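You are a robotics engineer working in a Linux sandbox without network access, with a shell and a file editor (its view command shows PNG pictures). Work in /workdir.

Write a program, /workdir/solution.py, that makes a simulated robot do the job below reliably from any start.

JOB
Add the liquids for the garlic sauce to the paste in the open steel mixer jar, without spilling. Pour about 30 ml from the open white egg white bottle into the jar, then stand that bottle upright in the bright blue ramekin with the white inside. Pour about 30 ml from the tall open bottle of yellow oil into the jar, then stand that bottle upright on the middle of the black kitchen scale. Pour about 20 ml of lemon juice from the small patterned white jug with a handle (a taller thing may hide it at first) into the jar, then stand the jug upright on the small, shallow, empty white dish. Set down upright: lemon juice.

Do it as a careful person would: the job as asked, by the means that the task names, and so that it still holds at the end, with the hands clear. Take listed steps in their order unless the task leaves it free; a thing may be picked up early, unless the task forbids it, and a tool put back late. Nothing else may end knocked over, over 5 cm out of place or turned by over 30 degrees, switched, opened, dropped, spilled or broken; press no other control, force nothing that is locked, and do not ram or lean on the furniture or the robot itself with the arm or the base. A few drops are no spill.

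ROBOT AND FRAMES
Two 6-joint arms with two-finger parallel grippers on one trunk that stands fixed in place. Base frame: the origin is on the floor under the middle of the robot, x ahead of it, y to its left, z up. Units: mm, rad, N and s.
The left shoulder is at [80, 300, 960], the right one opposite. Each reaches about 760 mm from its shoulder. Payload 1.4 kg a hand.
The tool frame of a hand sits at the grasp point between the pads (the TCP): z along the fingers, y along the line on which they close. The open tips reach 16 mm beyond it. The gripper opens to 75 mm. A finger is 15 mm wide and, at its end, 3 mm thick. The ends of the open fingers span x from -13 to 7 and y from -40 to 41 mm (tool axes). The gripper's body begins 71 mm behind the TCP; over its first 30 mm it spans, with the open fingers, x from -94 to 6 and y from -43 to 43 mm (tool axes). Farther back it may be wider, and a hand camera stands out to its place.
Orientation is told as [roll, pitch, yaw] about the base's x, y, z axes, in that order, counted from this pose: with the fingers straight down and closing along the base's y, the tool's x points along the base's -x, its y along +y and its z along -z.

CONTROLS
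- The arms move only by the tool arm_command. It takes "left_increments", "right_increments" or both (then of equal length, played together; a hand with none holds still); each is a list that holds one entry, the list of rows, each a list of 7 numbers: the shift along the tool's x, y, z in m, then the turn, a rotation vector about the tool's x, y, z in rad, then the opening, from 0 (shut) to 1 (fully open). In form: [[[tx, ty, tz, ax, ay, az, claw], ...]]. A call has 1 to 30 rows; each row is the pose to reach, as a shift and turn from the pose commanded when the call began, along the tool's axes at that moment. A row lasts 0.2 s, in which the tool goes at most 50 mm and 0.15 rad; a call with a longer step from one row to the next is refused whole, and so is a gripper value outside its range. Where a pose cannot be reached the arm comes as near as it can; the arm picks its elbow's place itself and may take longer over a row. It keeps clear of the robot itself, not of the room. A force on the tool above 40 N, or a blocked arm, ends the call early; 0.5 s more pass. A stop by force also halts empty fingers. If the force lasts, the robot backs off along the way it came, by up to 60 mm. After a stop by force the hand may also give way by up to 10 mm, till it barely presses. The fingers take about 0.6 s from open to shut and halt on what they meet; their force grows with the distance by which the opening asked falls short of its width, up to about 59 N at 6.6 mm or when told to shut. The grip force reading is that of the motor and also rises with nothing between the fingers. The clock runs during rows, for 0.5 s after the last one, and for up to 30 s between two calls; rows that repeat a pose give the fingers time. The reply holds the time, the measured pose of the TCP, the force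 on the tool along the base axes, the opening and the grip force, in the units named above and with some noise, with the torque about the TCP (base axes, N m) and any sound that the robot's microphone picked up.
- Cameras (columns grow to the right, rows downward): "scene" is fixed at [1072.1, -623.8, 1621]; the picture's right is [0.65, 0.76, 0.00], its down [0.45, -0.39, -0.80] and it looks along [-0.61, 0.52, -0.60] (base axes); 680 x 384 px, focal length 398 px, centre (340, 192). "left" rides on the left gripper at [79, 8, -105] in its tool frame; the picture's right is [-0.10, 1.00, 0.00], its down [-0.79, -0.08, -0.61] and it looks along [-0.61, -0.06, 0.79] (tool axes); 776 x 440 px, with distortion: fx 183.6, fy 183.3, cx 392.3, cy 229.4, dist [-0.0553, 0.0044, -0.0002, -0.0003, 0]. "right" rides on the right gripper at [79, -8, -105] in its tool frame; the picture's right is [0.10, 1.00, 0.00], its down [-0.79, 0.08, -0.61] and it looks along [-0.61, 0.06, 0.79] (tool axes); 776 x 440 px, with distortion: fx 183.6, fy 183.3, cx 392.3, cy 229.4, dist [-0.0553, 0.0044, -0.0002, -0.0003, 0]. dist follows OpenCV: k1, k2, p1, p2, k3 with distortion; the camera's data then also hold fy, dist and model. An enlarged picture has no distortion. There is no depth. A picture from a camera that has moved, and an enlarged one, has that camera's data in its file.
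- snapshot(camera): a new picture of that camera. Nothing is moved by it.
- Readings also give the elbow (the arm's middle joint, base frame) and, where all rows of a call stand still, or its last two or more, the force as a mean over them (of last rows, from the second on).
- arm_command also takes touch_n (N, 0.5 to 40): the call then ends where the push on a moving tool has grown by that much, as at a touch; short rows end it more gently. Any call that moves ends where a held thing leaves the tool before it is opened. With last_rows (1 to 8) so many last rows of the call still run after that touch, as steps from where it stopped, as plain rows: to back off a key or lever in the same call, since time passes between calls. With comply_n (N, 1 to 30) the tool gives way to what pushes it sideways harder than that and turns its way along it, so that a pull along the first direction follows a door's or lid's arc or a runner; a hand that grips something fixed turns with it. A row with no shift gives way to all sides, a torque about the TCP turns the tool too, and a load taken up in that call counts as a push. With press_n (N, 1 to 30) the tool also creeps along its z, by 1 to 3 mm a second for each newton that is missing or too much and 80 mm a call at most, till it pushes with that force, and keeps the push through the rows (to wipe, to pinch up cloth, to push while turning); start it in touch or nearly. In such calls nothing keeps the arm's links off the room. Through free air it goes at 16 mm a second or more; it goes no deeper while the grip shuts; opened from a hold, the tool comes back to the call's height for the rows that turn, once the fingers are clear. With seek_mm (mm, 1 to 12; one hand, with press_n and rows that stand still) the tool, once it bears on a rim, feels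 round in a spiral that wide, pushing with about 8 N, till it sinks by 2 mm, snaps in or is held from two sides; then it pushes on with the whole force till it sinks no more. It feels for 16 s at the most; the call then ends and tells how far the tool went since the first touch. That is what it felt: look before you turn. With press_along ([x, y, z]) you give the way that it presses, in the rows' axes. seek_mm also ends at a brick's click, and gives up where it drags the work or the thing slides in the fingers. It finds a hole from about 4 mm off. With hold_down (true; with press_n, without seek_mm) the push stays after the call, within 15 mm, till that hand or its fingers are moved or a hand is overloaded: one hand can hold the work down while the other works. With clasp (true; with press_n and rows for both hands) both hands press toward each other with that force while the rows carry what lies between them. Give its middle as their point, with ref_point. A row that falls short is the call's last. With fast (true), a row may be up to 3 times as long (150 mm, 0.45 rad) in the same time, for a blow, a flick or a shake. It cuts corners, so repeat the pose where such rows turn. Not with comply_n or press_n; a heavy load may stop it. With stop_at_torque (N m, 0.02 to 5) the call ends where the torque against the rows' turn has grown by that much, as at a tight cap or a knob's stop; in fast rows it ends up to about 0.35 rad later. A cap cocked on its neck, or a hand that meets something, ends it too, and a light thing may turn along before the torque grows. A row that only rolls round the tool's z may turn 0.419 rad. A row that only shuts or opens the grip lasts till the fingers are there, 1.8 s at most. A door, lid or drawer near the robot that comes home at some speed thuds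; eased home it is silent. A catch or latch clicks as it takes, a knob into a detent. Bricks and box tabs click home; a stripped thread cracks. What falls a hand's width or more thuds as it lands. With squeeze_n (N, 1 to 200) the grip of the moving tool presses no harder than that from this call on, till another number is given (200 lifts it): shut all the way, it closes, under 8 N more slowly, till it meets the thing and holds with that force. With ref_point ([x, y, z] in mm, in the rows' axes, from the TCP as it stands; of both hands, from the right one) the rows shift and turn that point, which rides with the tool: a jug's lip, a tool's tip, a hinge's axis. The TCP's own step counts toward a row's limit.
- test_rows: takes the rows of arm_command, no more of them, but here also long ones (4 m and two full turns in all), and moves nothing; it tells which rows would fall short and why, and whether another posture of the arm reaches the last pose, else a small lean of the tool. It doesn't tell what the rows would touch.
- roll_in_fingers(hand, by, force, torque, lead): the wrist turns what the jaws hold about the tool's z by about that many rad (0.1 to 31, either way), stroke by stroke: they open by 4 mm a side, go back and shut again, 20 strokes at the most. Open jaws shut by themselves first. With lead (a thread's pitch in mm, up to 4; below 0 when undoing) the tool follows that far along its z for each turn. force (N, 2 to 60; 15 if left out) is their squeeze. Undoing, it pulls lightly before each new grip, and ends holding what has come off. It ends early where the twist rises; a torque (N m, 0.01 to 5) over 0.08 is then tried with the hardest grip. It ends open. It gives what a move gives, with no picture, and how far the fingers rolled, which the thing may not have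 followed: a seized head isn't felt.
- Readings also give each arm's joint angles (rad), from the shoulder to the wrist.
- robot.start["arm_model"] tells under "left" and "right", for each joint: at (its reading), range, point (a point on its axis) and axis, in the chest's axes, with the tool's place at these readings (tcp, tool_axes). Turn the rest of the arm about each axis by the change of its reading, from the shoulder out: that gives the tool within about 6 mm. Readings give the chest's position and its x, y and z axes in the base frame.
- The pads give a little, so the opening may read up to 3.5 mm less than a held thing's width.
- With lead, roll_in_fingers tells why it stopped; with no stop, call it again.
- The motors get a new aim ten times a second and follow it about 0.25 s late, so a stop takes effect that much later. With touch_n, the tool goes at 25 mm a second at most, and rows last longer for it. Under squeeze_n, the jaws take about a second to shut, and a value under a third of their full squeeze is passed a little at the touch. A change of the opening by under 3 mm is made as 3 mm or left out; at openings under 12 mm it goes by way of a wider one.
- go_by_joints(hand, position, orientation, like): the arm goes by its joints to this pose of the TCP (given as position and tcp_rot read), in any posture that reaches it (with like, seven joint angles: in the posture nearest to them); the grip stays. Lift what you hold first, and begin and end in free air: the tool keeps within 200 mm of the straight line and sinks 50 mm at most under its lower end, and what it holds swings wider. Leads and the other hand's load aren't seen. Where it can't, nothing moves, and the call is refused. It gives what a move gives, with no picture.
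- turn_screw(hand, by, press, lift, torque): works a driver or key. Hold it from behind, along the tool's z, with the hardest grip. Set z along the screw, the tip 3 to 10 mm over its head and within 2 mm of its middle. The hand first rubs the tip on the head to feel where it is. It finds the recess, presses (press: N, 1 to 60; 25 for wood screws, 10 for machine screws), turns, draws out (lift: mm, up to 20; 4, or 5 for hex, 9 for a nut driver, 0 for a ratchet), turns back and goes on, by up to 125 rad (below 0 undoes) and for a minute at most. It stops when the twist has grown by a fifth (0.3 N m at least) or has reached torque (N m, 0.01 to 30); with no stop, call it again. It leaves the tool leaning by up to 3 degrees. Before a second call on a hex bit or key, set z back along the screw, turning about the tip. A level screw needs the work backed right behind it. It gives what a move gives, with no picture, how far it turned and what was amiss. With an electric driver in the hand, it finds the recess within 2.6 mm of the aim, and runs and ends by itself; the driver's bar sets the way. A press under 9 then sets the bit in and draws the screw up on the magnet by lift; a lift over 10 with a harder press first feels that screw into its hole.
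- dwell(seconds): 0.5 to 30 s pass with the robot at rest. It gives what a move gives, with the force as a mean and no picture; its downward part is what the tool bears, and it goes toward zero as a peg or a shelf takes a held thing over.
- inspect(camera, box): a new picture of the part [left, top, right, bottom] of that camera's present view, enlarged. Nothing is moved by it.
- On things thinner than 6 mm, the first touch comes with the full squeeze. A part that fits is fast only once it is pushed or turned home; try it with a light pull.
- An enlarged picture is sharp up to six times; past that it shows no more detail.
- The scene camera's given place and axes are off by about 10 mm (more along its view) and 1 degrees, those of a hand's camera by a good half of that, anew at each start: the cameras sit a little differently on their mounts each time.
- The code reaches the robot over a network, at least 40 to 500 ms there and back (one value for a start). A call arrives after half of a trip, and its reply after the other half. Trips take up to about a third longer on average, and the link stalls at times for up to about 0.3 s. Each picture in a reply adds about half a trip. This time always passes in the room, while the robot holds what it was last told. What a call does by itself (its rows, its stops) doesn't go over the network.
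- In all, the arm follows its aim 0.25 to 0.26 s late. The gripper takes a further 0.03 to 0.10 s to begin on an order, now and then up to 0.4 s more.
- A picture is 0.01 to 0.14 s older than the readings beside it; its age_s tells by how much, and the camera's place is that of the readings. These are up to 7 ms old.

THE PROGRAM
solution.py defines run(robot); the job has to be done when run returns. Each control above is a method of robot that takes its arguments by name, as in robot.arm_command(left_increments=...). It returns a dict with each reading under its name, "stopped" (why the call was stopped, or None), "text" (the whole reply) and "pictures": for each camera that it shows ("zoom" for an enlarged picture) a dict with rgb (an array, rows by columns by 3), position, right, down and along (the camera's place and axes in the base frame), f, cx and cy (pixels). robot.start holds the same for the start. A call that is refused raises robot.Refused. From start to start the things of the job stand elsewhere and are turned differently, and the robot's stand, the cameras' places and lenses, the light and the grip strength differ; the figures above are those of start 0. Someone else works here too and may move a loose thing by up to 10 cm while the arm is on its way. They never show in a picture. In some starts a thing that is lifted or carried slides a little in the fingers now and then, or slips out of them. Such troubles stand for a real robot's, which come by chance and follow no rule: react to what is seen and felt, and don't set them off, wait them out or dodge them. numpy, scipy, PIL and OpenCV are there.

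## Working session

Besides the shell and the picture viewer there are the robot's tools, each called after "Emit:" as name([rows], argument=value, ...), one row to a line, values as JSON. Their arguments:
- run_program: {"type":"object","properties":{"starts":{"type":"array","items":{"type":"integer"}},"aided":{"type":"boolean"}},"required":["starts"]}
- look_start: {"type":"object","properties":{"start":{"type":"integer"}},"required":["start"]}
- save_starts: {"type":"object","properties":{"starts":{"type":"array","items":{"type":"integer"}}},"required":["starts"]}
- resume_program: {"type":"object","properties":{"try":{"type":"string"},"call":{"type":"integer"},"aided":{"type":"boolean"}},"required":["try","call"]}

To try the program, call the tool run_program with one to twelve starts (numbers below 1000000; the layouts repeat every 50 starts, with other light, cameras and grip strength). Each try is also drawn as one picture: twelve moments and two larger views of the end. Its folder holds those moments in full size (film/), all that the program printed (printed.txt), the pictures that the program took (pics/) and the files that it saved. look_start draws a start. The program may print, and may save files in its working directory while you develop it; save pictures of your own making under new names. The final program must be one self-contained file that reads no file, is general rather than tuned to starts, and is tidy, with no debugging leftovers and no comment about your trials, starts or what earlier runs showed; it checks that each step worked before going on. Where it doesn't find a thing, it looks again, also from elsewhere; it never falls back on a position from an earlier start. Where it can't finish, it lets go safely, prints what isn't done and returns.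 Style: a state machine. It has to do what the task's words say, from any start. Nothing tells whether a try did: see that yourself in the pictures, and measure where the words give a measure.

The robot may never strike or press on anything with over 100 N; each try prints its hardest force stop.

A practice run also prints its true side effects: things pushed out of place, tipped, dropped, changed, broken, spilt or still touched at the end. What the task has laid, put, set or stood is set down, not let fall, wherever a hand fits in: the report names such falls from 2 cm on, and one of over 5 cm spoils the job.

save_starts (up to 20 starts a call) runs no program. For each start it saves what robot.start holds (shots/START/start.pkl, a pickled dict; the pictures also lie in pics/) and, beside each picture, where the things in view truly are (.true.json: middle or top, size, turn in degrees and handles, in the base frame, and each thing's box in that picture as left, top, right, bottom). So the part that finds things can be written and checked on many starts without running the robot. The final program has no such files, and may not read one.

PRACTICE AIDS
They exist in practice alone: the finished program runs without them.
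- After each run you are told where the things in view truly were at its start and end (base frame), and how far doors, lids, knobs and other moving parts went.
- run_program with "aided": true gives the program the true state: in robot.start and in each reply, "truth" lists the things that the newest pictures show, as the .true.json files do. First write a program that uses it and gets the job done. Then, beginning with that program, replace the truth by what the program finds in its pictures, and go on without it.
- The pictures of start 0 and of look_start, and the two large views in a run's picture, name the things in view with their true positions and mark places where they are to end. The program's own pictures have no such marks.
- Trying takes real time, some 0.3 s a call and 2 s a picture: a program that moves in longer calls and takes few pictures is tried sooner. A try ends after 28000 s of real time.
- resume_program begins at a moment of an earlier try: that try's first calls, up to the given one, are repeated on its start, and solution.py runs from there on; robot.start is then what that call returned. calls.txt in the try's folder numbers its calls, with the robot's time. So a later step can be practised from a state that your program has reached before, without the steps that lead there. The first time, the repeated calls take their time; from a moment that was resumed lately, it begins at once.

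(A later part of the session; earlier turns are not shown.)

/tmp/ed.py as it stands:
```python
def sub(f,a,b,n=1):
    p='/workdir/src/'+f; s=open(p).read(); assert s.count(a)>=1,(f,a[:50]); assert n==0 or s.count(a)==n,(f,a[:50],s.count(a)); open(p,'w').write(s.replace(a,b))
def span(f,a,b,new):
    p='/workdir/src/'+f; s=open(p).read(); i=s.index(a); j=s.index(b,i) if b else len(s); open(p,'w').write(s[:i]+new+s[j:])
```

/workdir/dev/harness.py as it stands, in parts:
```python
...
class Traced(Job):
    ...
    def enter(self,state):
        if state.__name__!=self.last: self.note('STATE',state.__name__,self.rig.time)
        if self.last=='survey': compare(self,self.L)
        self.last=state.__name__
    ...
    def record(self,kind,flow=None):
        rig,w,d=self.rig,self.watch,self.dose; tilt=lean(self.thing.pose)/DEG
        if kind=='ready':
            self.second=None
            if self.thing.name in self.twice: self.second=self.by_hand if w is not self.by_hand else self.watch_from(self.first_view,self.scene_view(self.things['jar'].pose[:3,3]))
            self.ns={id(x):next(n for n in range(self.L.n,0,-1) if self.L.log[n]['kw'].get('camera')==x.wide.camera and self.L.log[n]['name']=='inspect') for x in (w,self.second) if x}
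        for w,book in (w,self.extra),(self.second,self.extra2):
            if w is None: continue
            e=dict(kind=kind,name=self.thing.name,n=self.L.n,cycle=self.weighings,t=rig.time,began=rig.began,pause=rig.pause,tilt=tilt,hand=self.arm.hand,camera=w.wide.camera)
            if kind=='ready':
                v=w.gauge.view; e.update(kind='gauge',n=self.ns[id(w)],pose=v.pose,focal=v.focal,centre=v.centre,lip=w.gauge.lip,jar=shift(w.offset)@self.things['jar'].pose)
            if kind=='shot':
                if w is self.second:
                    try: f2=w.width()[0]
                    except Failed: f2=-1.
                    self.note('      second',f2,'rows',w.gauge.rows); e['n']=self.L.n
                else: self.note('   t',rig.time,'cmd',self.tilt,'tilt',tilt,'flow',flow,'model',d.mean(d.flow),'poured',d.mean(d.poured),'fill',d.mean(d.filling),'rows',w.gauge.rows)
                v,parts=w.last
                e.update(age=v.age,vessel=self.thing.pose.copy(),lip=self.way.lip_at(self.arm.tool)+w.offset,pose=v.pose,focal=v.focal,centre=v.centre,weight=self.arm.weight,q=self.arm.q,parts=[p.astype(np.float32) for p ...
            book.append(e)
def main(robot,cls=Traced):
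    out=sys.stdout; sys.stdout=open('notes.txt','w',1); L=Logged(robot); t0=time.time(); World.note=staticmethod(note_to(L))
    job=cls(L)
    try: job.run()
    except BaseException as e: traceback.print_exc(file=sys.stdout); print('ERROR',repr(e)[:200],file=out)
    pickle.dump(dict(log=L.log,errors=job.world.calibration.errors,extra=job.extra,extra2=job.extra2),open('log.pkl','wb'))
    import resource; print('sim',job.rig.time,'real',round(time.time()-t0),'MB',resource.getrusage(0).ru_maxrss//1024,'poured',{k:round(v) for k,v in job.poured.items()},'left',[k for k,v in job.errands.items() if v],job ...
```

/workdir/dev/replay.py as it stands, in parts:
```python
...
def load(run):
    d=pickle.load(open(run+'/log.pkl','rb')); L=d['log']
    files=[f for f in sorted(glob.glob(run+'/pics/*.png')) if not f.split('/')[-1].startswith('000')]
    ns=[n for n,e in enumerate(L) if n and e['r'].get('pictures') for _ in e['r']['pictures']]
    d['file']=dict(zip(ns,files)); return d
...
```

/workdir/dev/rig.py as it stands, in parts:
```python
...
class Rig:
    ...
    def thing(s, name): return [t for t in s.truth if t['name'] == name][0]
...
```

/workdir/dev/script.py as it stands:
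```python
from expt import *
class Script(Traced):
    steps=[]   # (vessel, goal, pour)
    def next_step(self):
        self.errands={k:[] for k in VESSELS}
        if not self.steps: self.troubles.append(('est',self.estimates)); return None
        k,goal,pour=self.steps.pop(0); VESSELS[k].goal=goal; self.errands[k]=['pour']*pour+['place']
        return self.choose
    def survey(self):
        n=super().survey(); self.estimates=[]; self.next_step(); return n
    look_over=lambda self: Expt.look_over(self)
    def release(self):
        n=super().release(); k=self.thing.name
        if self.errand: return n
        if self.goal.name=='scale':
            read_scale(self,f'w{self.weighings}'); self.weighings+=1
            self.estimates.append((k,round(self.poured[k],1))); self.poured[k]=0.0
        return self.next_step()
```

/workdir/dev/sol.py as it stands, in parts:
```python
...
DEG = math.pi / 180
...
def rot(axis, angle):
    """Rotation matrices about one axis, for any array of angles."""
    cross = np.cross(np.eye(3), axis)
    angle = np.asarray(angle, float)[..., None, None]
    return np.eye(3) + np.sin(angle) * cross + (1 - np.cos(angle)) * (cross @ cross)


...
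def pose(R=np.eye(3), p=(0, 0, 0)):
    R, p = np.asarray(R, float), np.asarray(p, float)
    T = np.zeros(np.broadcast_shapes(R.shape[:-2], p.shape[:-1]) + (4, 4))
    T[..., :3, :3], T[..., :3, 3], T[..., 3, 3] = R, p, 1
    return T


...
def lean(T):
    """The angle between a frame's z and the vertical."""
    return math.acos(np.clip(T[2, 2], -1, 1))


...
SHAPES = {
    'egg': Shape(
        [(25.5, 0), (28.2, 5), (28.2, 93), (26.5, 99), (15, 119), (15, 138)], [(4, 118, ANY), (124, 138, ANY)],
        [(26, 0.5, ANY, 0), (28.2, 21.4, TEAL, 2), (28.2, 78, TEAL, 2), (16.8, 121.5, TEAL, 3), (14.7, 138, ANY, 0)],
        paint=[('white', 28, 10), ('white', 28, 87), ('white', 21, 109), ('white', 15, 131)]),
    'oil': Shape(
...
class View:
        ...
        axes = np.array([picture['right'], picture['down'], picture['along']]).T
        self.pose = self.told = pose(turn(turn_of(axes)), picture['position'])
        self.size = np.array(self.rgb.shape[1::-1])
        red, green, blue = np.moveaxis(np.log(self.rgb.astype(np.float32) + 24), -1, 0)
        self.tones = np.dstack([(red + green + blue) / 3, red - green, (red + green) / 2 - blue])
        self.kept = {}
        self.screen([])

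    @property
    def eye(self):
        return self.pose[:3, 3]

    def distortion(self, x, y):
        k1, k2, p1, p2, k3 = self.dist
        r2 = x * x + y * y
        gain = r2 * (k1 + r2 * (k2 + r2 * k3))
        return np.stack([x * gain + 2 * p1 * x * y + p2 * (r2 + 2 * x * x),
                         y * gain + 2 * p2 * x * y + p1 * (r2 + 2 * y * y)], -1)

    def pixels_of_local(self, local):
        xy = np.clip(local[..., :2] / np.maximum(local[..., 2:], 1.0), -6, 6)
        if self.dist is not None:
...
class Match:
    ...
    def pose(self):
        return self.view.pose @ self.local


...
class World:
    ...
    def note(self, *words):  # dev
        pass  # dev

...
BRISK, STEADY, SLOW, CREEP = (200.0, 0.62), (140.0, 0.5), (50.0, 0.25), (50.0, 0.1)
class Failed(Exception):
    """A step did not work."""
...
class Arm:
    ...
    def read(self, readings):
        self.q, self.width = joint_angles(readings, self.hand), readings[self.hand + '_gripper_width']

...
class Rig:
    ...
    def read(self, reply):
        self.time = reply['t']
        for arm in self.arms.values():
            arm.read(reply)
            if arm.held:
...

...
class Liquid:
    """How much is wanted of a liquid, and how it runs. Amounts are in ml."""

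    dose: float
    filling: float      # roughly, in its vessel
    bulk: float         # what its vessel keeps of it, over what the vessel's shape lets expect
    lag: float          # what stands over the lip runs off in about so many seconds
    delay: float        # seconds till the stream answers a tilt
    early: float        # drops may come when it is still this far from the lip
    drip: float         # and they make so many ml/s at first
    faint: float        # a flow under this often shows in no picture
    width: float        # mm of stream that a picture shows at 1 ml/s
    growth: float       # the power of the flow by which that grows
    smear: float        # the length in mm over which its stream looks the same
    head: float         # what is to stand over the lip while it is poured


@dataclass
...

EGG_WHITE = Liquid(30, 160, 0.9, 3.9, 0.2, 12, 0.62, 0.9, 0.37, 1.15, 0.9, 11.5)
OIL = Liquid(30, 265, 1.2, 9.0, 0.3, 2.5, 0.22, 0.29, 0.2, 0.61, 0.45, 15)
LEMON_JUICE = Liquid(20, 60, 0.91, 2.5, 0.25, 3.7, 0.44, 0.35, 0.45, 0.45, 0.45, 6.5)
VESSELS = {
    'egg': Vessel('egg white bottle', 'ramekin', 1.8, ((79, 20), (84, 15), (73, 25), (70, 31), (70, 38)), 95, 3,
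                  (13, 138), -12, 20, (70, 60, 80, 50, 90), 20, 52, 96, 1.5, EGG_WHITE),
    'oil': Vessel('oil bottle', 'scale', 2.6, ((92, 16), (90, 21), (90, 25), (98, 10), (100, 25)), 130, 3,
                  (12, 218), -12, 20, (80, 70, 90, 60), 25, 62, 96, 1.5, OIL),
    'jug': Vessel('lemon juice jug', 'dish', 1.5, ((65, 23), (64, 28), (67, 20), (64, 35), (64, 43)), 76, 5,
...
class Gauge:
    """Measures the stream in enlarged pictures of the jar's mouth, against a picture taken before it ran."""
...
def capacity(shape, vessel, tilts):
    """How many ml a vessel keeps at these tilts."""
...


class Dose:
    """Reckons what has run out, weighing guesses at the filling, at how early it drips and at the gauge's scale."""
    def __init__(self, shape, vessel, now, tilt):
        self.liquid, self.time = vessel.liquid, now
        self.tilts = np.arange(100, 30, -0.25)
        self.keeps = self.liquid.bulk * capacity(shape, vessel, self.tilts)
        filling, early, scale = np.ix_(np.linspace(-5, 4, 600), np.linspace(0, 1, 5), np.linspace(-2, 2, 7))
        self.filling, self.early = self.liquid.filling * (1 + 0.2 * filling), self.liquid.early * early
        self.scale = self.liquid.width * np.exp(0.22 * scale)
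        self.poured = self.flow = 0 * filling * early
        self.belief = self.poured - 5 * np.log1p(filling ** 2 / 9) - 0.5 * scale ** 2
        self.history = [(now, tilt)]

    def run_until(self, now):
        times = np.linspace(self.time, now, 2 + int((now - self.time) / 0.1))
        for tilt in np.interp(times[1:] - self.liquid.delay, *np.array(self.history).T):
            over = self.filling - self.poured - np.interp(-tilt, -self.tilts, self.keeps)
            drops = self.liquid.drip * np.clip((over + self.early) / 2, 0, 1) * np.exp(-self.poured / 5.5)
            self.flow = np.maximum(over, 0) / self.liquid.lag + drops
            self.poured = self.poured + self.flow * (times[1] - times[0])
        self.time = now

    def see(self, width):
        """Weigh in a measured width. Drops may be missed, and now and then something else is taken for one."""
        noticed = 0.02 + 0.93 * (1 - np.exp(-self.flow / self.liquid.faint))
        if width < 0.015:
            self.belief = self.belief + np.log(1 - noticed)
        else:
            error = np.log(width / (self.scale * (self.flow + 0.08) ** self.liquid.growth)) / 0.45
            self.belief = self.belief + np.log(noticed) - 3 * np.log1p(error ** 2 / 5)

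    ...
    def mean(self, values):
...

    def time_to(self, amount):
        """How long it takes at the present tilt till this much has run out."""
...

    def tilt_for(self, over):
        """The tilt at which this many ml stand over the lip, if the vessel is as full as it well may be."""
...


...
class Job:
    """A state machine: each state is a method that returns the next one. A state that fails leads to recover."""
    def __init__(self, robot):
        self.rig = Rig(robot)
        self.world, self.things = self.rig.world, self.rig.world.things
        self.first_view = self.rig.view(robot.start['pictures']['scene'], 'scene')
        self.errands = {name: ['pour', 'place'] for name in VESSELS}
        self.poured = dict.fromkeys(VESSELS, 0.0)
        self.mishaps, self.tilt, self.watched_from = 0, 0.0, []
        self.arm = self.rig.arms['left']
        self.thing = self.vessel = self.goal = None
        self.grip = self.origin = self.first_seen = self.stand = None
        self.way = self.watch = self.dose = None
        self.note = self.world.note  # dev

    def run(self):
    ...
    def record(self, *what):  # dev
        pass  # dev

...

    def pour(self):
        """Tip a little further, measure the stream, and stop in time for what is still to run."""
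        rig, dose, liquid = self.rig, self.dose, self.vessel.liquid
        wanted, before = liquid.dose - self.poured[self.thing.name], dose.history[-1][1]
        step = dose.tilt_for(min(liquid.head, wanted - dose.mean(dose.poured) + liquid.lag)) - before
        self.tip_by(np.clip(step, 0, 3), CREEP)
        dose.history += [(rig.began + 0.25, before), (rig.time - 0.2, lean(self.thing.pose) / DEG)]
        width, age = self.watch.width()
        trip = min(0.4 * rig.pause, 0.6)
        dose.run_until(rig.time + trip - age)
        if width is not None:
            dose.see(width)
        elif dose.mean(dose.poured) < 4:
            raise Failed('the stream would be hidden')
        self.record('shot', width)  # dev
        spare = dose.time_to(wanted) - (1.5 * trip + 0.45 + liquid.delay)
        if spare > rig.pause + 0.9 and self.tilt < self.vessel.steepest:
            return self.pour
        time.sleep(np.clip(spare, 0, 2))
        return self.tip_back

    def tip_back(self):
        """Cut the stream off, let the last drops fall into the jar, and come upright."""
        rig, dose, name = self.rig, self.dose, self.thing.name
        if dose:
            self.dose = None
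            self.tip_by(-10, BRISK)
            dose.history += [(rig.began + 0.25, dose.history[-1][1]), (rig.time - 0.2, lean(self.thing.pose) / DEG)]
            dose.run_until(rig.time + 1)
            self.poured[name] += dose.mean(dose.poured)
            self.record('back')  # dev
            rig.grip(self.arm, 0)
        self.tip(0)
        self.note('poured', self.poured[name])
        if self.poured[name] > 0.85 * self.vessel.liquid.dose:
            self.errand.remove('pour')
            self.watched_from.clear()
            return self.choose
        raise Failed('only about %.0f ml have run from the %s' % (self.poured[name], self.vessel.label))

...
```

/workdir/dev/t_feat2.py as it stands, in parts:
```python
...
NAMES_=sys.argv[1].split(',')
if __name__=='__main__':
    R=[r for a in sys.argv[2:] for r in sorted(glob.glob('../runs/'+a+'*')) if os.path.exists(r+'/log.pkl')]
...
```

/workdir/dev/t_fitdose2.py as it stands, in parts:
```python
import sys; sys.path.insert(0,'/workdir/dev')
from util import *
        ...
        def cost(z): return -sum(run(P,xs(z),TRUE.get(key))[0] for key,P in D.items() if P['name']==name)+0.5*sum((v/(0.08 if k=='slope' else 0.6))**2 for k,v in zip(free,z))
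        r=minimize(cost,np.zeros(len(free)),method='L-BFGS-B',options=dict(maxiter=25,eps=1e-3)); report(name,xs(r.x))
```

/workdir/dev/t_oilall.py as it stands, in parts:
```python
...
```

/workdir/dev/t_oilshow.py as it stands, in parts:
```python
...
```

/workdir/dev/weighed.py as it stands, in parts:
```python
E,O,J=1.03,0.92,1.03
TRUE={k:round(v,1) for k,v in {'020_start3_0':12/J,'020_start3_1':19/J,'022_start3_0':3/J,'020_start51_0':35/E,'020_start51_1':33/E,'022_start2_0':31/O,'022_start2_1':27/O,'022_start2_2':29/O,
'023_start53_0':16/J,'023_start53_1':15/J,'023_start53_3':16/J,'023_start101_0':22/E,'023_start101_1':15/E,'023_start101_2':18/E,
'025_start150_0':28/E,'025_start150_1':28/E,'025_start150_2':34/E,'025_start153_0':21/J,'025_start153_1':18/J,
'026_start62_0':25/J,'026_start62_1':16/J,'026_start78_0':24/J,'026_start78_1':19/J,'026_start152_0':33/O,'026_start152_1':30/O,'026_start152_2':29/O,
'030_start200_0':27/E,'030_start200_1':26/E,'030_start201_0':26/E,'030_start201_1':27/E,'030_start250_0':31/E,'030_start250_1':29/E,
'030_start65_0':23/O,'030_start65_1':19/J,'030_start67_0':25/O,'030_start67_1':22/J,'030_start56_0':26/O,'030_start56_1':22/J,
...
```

```bash
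cd /workdir/dev; cat > t_fit4.py <<'E'
import sys; sys.path.insert(0,'/workdir/dev')
import os; os.environ['OMP_NUM_THREADS']=os.environ['OPENBLAS_NUM_THREADS']='1'
from util import *
from weighed import TRUE
from scipy.optimize import minimize
import multiprocessing as mp
D={f[20:-4]:pickle.load(open(f,'rb')) for f in sorted(glob.glob('/workdir/cache/feat_*.pkl'))}
TS=np.arange(100,30,-.25); CAP={k:capacity(SHAPES[k],VESSELS[k],TS) for k in VESSELS}
def run(P,x,true=None,trace=None):
    k=P['name']; T=TS; C=CAP[k]*x['bulk']; F=P['frames']
    j=next(i for i,a in enumerate(F) if (a['y'] or 0)>0.05 and a['tilt']>{'egg':65,'oil':78,'jug':56}[k]); i0=max(j-5,1); on=np.interp(-F[j]['tilt'],-T,C); F=F[i0-1:]
    fill,sp,sc=np.ix_(on+np.linspace(-25,45,100)*(0.6 if k=='jug' else 1.0),np.linspace(0,1,5),np.linspace(-2,2,7))
    b=-0.5*(0*sp+sc**2)+0*fill; b=b-np.log(np.exp(b).sum()); sp=x['early']*sp; sc=np.exp(x['ssc']*sc)*x['width']
    S=dict(p=0*fill*sp,t=F[0]['t'],f=0*fill*sp); H=[(F[0]['t'],F[0]['tilt'])]; last=F[0]['t']
    def until(t1):
        if t1<=S['t']: return S['f']
        ts=np.linspace(S['t'],t1,2+int((t1-S['t'])/0.15)); dt=ts[1]-ts[0]
        for tilt in np.interp(ts[1:]-x['delay'],*np.array(H).T):
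            raw=fill-S['p']-np.interp(-tilt,-T,C); over=np.maximum(raw,0)
            fl=(over/x['lag'])**x['power']+x['drip']*np.clip((raw+sp)/2,0,1)*np.exp(-S['p']/x['first'])
            S['f']=S['f']+(fl-S['f'])*(1-math.exp(-dt/x['inertia'])); S['p']=S['p']+S['f']*dt
        S['t']=t1; return S['f']
    for f in F[1:]:
        if f['t']!=last: H+=[(f['began']+0.25,H[-1][1]),(f['t']-0.2,f['tilt'])]; last=f['t']
        q=until(f['at'])
        if f['y'] is None: continue
        noticed=0.02+(0.98-x['miss'])*(1-np.exp(-q/x['faint']))
        if f['y']<x['least']: b=b+np.log(1-noticed)
        else:
            e=np.log(f['y']/(sc*(q+x['eps'])**x['growth']))/x['sigma']; b=b+np.log(noticed)-3*np.log1p(e**2/5)-np.log(x['sigma'])-0.97
    B=P['back']
    if B: H+=[(B['began']+0.25,H[-1][1]),(B['t']-0.2,B['tilt'])]; until(B['t']+1)
    else: until(S['t']+1)
    poured=S['p']; w=np.exp(b-b.max()); m=(w*poured).sum()/w.sum(); sd=math.sqrt(max((w*poured**2).sum()/w.sum()-m*m,0))
    if true is not None: b=b-0.5*((poured-true)/1.5)**2
    return np.log(np.exp(b-b.max()).sum())+b.max(),m,sd
def base(name):
    L=VESSELS[name].liquid
    return dict({k:getattr(L,k) for k in('bulk','lag','delay','early','drip','faint','width','growth')},power=1,sigma=.45,miss=.05,eps=.08,first=5.5,ssc=.22,inertia=.01,least=.005 if name=='oil' else .015)
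def keys(name): return [k for k,P in D.items() if P['name']==name and sum((a['y'] or 0)>.05 for a in P['frames'])>2]
def report(name,x):
    print(name,{k:round(v,2) for k,v in x.items()}); tot=0; E=[]
    for key in keys(name):
        l,m,sd=run(D[key],x,TRUE.get(key)); tot+=l; print(f'  {key[:3]}.{key[9:]} {TRUE.get(key,"")} {m:.1f}+-{sd:.1f}',end=';')
        if key in TRUE: E.append(math.log(m/TRUE[key]))
    print('\n   ll',round(tot,1),'bias %.3f sd %.3f'%(np.mean(E),np.std(E)),flush=True)
def cost(a):
    name,x=a; return -sum(run(D[k],x,TRUE.get(k))[0] for k in keys(name))
def fitted(name,x0,free,it=20):
    def xs(z): return {**x0,**{k:x0[k]*math.exp(v) for k,v in zip(free,z)}}
    sig=np.array([0.08 if k=='bulk' else 0.6 for k in free])
    with mp.Pool(2) as pool:
        def f(z):
            Z=z+np.r_[np.zeros((1,len(z))),2e-3*np.eye(len(z))]; c=np.array(pool.map(cost,[(name,xs(v)) for v in Z]))+0.5*((Z/sig)**2).sum(1)
            return c[0],(c[1:]-c[0])/2e-3
        return xs(minimize(f,np.zeros(len(free)),jac=True,method='L-BFGS-B',options=dict(maxiter=it)).x)
if __name__=='__main__':
    name=sys.argv[1]; x0={**base(name),**eval('dict(%s)'%sys.argv[2])}; report(name,x0)
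    if len(sys.argv)>3: report(name,fitted(name,x0,sys.argv[3].split(',')))
E
time python3 t_fit4.py oil "width=.11,growth=.8,sigma=.55,ssc=.12,inertia=.5" bulk,lag,inertia,early,drip,faint,width,growth,sigma,power
```

```text
oil {'bulk': 1.2, 'lag': 9.0, 'delay': 0.3, 'early': 2.5, 'drip': 0.22, 'faint': 0.29, 'width': 0.11, 'growth': 0.8, 'power': 1, 'sigma': 0.55, 'miss': 0.05, 'eps': 0.08, 'first': 5.5, 'ssc': 0.12, 'inertia': 0.5, 'least': 0.01}
  022.2_0 33.7 35.1+-3.7;  022.2_1 29.3 32.0+-2.1;  022.2_2 31.5 29.7+-2.1;  023.5_1  32.6+-3.4;  025.61_1  26.3+-3.2;  025.8_1  35.7+-5.5;  026.152_0 35.9 32.0+-5.8;  026.152_1 32.6 35.6+-6.6;  026.152_2 31.5 29.2+-6.2;  026.25_1  25.1+-5.0;  027.14_1  29.7+-3.0;  027.15_1  28.8+-2.8;  027.16_1  31.9+-3.0;  027.17_1  27.3+-1.9;  027.18_1  24.2+-3.5;  027.20_1  30.5+-3.1;  027.21_1  31.4+-4.2;  027.4_1  28.6+-5.3;  030.24_1  29.8+-3.4;  030.26_1  24.5+-3.0;  030.56_0 28.3 29.0+-3.0;  030.65_0 25.0 27.7+-1.9;  030.67_0 27.2 23.1+-2.9;
   ll -437.6 bias -0.008 sd 0.093
oil {'bulk': 1.13, 'lag': 7.61, 'delay': 0.3, 'early': 2.06, 'drip': 0.66, 'faint': 0.2, 'width': 0.08, 'growth': 1.13, 'power': 1.01, 'sigma': 0.46, 'miss': 0.05, 'eps': 0.08, 'first': 5.5, 'ssc': 0.12, 'inertia': 0.43, 'least': 0.01}
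  022.2_0 33.7 35.0+-3.3;  022.2_1 29.3 30.9+-1.6;  022.2_2 31.5 29.9+-2.1;  023.5_1  32.6+-2.8;  025.61_1  30.1+-2.7;  025.8_1  36.6+-4.8;  026.152_0 35.9 32.7+-4.3;  026.152_1 32.6 37.0+-4.9;  026.152_2 31.5 30.8+-4.5;  026.25_1  25.8+-3.7;  027.14_1  28.9+-2.6;  027.15_1  29.1+-2.3;  027.16_1  32.0+-1.9;  027.17_1  27.8+-1.1;  027.18_1  26.2+-3.2;  027.20_1  30.4+-2.7;  027.21_1  34.1+-5.6;  027.4_1  31.1+-3.7;  030.24_1  31.4+-2.4;  030.26_1  26.6+-2.7;  030.56_0 28.3 29.0+-2.4;  030.65_0 25.0 28.8+-1.5;  030.67_0 27.2 25.3+-2.6;
   ll -401.0 bias 0.016 sd 0.078
real	0m20.825s
user	0m37.390s
sys	0m0.115s
```

```bash
cd /workdir/dev; python3 - <<'E'
from ed import *
f='80_job.py'
span(f,"    def pour(self):","    def tip_back(self):",'''    def pour(self):
        """Tip a little further, so that the stream begins or keeps running."""
        rig, dose, liquid = self.rig, self.dose, self.vessel.liquid
        before = dose.history[-1][1]
        step = dose.tilt_for(min(liquid.head, self.wanted - dose.mean(dose.poured) + liquid.lag)) - before
        self.tip_by(np.clip(step, 0, 3), CREEP)
        dose.history += [(rig.began + 0.25, before), (rig.time - 0.2, lean(self.thing.pose) / DEG)]
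        self.looks, self.look_time = 0, min(rig.pause / (self.looks + 0.6), 1.4)
        return self.measure

    def measure(self):
        """Measure the stream, several times at each tilt once it runs, and stop in time for what is still to come."""
        dose, liquid = self.dose, self.vessel.liquid
        width, age = self.watch.width()
        self.looks += 1
        dose.run_until(self.rig.time + (self.looks - 0.4) * self.look_time - age)
        if width is not None:
            dose.see(width)
        elif dose.mean(dose.poured) < 4:
            raise Failed('the stream would be hidden')
        self.record('shot', width)  # dev
        spare = dose.time_to(self.wanted) - (self.look_time + 0.45 + liquid.delay)
        if spare < self.look_time or self.tilt >= self.vessel.steepest:
            time.sleep(np.clip(spare, 0, 2))
            return self.tip_back
        running = dose.mean(dose.flow) > 0.15 and self.looks < min(liquid.looks, 2.5 / self.look_time)
        ending = spare < 1.6 * self.look_time + 0.9 and self.looks < 12
        return self.measure if running or ending else self.pour

''')
sub(f,"""    @property
    def play(self):""","""    @property
    def wanted(self):
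        return self.vessel.liquid.dose - self.poured[self.thing.name]

    @property
    def play(self):""")
sub(f,"        self.way = self.watch = self.dose = None\n","        self.way = self.watch = self.dose = None\n        self.looks, self.look_time = 0, 0.0\n")
f='70_pour.py'
sub(f,"np.exp(0.22 * scale)","np.exp(self.liquid.doubt * scale)")
sub(f,"""        times = np.linspace(self.time, now, 2""","""        now = max(now, self.time)
        times = np.linspace(self.time, now, 2""")
sub(f,"if width < 0.015:","if width < 0.009:")
f='60_plan.py'
sub(f,"    growth: float       # the power of the flow by which that grows\n","    doubt: float        # the share by which that may be off\n    growth: float       # the power of the flow by which it grows\n")
sub(f,"    head: float         # what is to stand over the lip while it is poured\n","    head: float         # what is to stand over the lip while it is poured\n    looks: int          # pictures of the stream at each tilt\n")
span(f,"EGG_WHITE =","VESSELS = {",'''EGG_WHITE = Liquid(30, 160, 0.9, 3.9, 0.2, 12, 0.62, 0.9, 0.37, 0.22, 1.15, 0.9, 11.5, 2)
OIL = Liquid(30, 265, 1.13, 7.6, 0.65, 2.1, 0.55, 0.2, 0.086, 0.1, 1.05, 0.45, 14, 5)
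LEMON_JUICE = Liquid(20, 60, 0.91, 2.5, 0.25, 3.7, 0.44, 0.35, 0.45, 0.22, 0.45, 0.45, 6.5, 3)
''')
E
python3 - <<'E'
s=open('/workdir/dev/harness.py').read()
s=s.replace("if state.__name__!=self.last: self.note","if state.__name__!=self.last and {state.__name__,self.last}!={'pour','measure'}: self.note")
s=s.replace("e.update(age=v.age,","e.update(at=d.time,age=v.age,").replace("self.note('   t',rig.time,","self.note('   t',d.time,")
open('/workdir/dev/harness.py','w').write(s)
E
python3 build.py; cat > t_fake.py <<'E'
"""closed-loop check of Job.pour/measure against a fake world"""
from util import *
import sol,sys,types
rng=np.random.default_rng(1)
def sim(name,trip,fill,verbose=False):
    v=VESSELS[name]; L=v.liquid; tl=np.arange(100,30,-.25); keeps=L.bulk*capacity(SHAPES[name],v,tl)*math.exp(.07*rng.normal())
    lag=L.lag*math.exp(.25*rng.normal()); early=rng.uniform(0,L.early); sc=L.width*math.exp(L.doubt*rng.normal())
    S=dict(t=0,p=0,f=0,mx=0,now=0.,tilt=v.dry_tilt+3.,n=0,stuck=0); H=[(0,S['tilt'])]
    def until(t1):
        while S['t']<t1:
            over=fill-S['p']-np.interp(-np.interp(S['t']-L.delay,*np.array(H).T),-tl,keeps)
            S['f']=max(over,0)/lag+L.drip*np.clip((over+early)/2,0,1)*math.exp(-S['p']/5.5); S['p']+=S['f']*.05; S['t']+=.05; S['mx']=max(S['mx'],S['f'])
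    j=Job.__new__(Job); j.vessel=v; j.thing=types.SimpleNamespace(name=name,pose=None); j.poured={name:0.}; j.looks=0; j.tilt=S['tilt']; j.rig=rig=types.SimpleNamespace(time=0.,began=0.,pause=0.)
    j.dose=d=Dose(SHAPES[name],v,0,S['tilt']); S['now']=2.
    def tip_by(step,pace):
        j.tilt+=step; rows=math.ceil(abs(step)*DEG/pace[1]/.2+1e-6); rows+=min(rows-1,2); began=S['now']+trip/2; t=began+.2*rows+.5
        before=S['tilt']; S['stuck']+=step
        if abs(S['stuck'])>rng.uniform(0,.5): S['tilt']+=S['stuck']; S['stuck']=0
        H.extend([(began+.25,before),(t-.2,S['tilt'])]); rig.began,rig.pause,rig.time=began,began-rig.time,t; S['now']=t+trip/2
        j.thing.pose=pose(rot(np.array([1.,0,0]),S['tilt']*DEG),np.zeros(3))
    def width():
        until(S['now']+trip/2-.07); S['now']+=1.5*trip+.11; S['n']+=1
        return (0 if rng.random()>.95*(1-math.exp(-S['f']/L.faint)) else sc*(S['f']+.08)**L.growth*math.exp(.45*rng.standard_t(5))),.07
    j.tip_by=tip_by; j.watch=types.SimpleNamespace(width=width); sol.time=types.SimpleNamespace(sleep=lambda s:S.update(now=S['now']+s))
    st=j.pour
    while st.__name__!='tip_back':
        st=st()
        if verbose: print(f'{st.__name__} {d.time:.1f}/{S["t"]:.1f} {S["tilt"]:.1f} f {S["f"]:.1f}/{d.mean(d.flow):.1f} p {S["p"]:.1f}/{d.mean(d.poured):.1f}')
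    tip_by(-10,BRISK); d.history+=[(rig.began+.25,d.history[-1][1]),(rig.time-.2,S['tilt'])]; d.run_until(rig.time+1); until(rig.time+1)
    return S['p'],d.mean(d.poured),S['mx'],S['n'],S['t']
if __name__=='__main__':
  for name in sys.argv[1].split(','):
    for kw in eval(sys.argv[2]):
        for k,x in kw.items(): setattr(VESSELS[name].liquid,k,x)
        for trip in(.06,.2,.65):
            R=np.array([sim(name,trip,VESSELS[name].liquid.filling*rng.uniform(.75,1.3)) for _ in range(40)])
            print(name,kw,trip,'true',R[:,0].mean().round(1),R[:,0].std().round(1),R[:,0].min().round(),R[:,0].max().round(),'est',R[:,1].mean().round(1),R[:,1].std().round(1),'peak',R[:,2].mean().round(1),R[:,2].max().round(1),'n,t',R[:,3:].mean(0).round(),flush=True)
E
(python3 t_fake.py oil "[{}]" & python3 t_fake.py egg,jug "[{}]"; wait)
```

```text
egg {} 0.06 true 30.6 3.2 24.0 38.0 est 29.9 0.2 peak 3.0 4.1 n,t [37. 33.]
oil {} 0.06 true 30.1 3.2 23.0 38.0 est 29.9 0.3 peak 2.6 5.1 n,t [77. 46.]
egg {} 0.2 true 29.7 3.4 21.0 38.0 est 29.9 0.1 peak 2.7 5.3 n,t [29. 37.]
egg {} 0.65 true 29.8 3.3 18.0 37.0 est 29.9 0.2 peak 2.5 4.8 n,t [19. 47.]
oil {} 0.2 true 30.1 3.3 25.0 40.0 est 30.0 0.6 peak 2.6 4.5 n,t [57. 55.]
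jug {} 0.06 true 20.1 2.1 15.0 26.0 est 19.9 0.1 peak 2.1 3.5 n,t [34. 26.]
jug {} 0.2 true 19.6 2.7 13.0 26.0 est 19.9 0.1 peak 1.9 2.9 n,t [24. 30.]
oil {} 0.65 true 30.0 3.7 24.0 41.0 est 30.3 0.8 peak 2.5 4.0 n,t [29. 64.]
jug {} 0.65 true 20.2 2.3 16.0 26.0 est 20.6 0.5 peak 2.0 2.7 n,t [17. 40.]
```

```bash
cd /workdir; cat > solution.py <<'E'
import sys; sys.path.insert(0,'/workdir/dev')
from script import *
S='scale'
known=[('oil',S,1),('oil',S,1),('oil','dish',0),('jug',S,1)]
one=[('oil',S,0),('oil',S,1)]
Script.steps={31:known,32:known,33:known,152:known[:2],17:one+one[1:],26:one,24:one,16:one}[START]
def run(robot): main(robot,Script)
E
cp -r src src_ctx12a; python3 -c "import ast;ast.parse(open('solution.py').read())"
```

```text
(no output)
```

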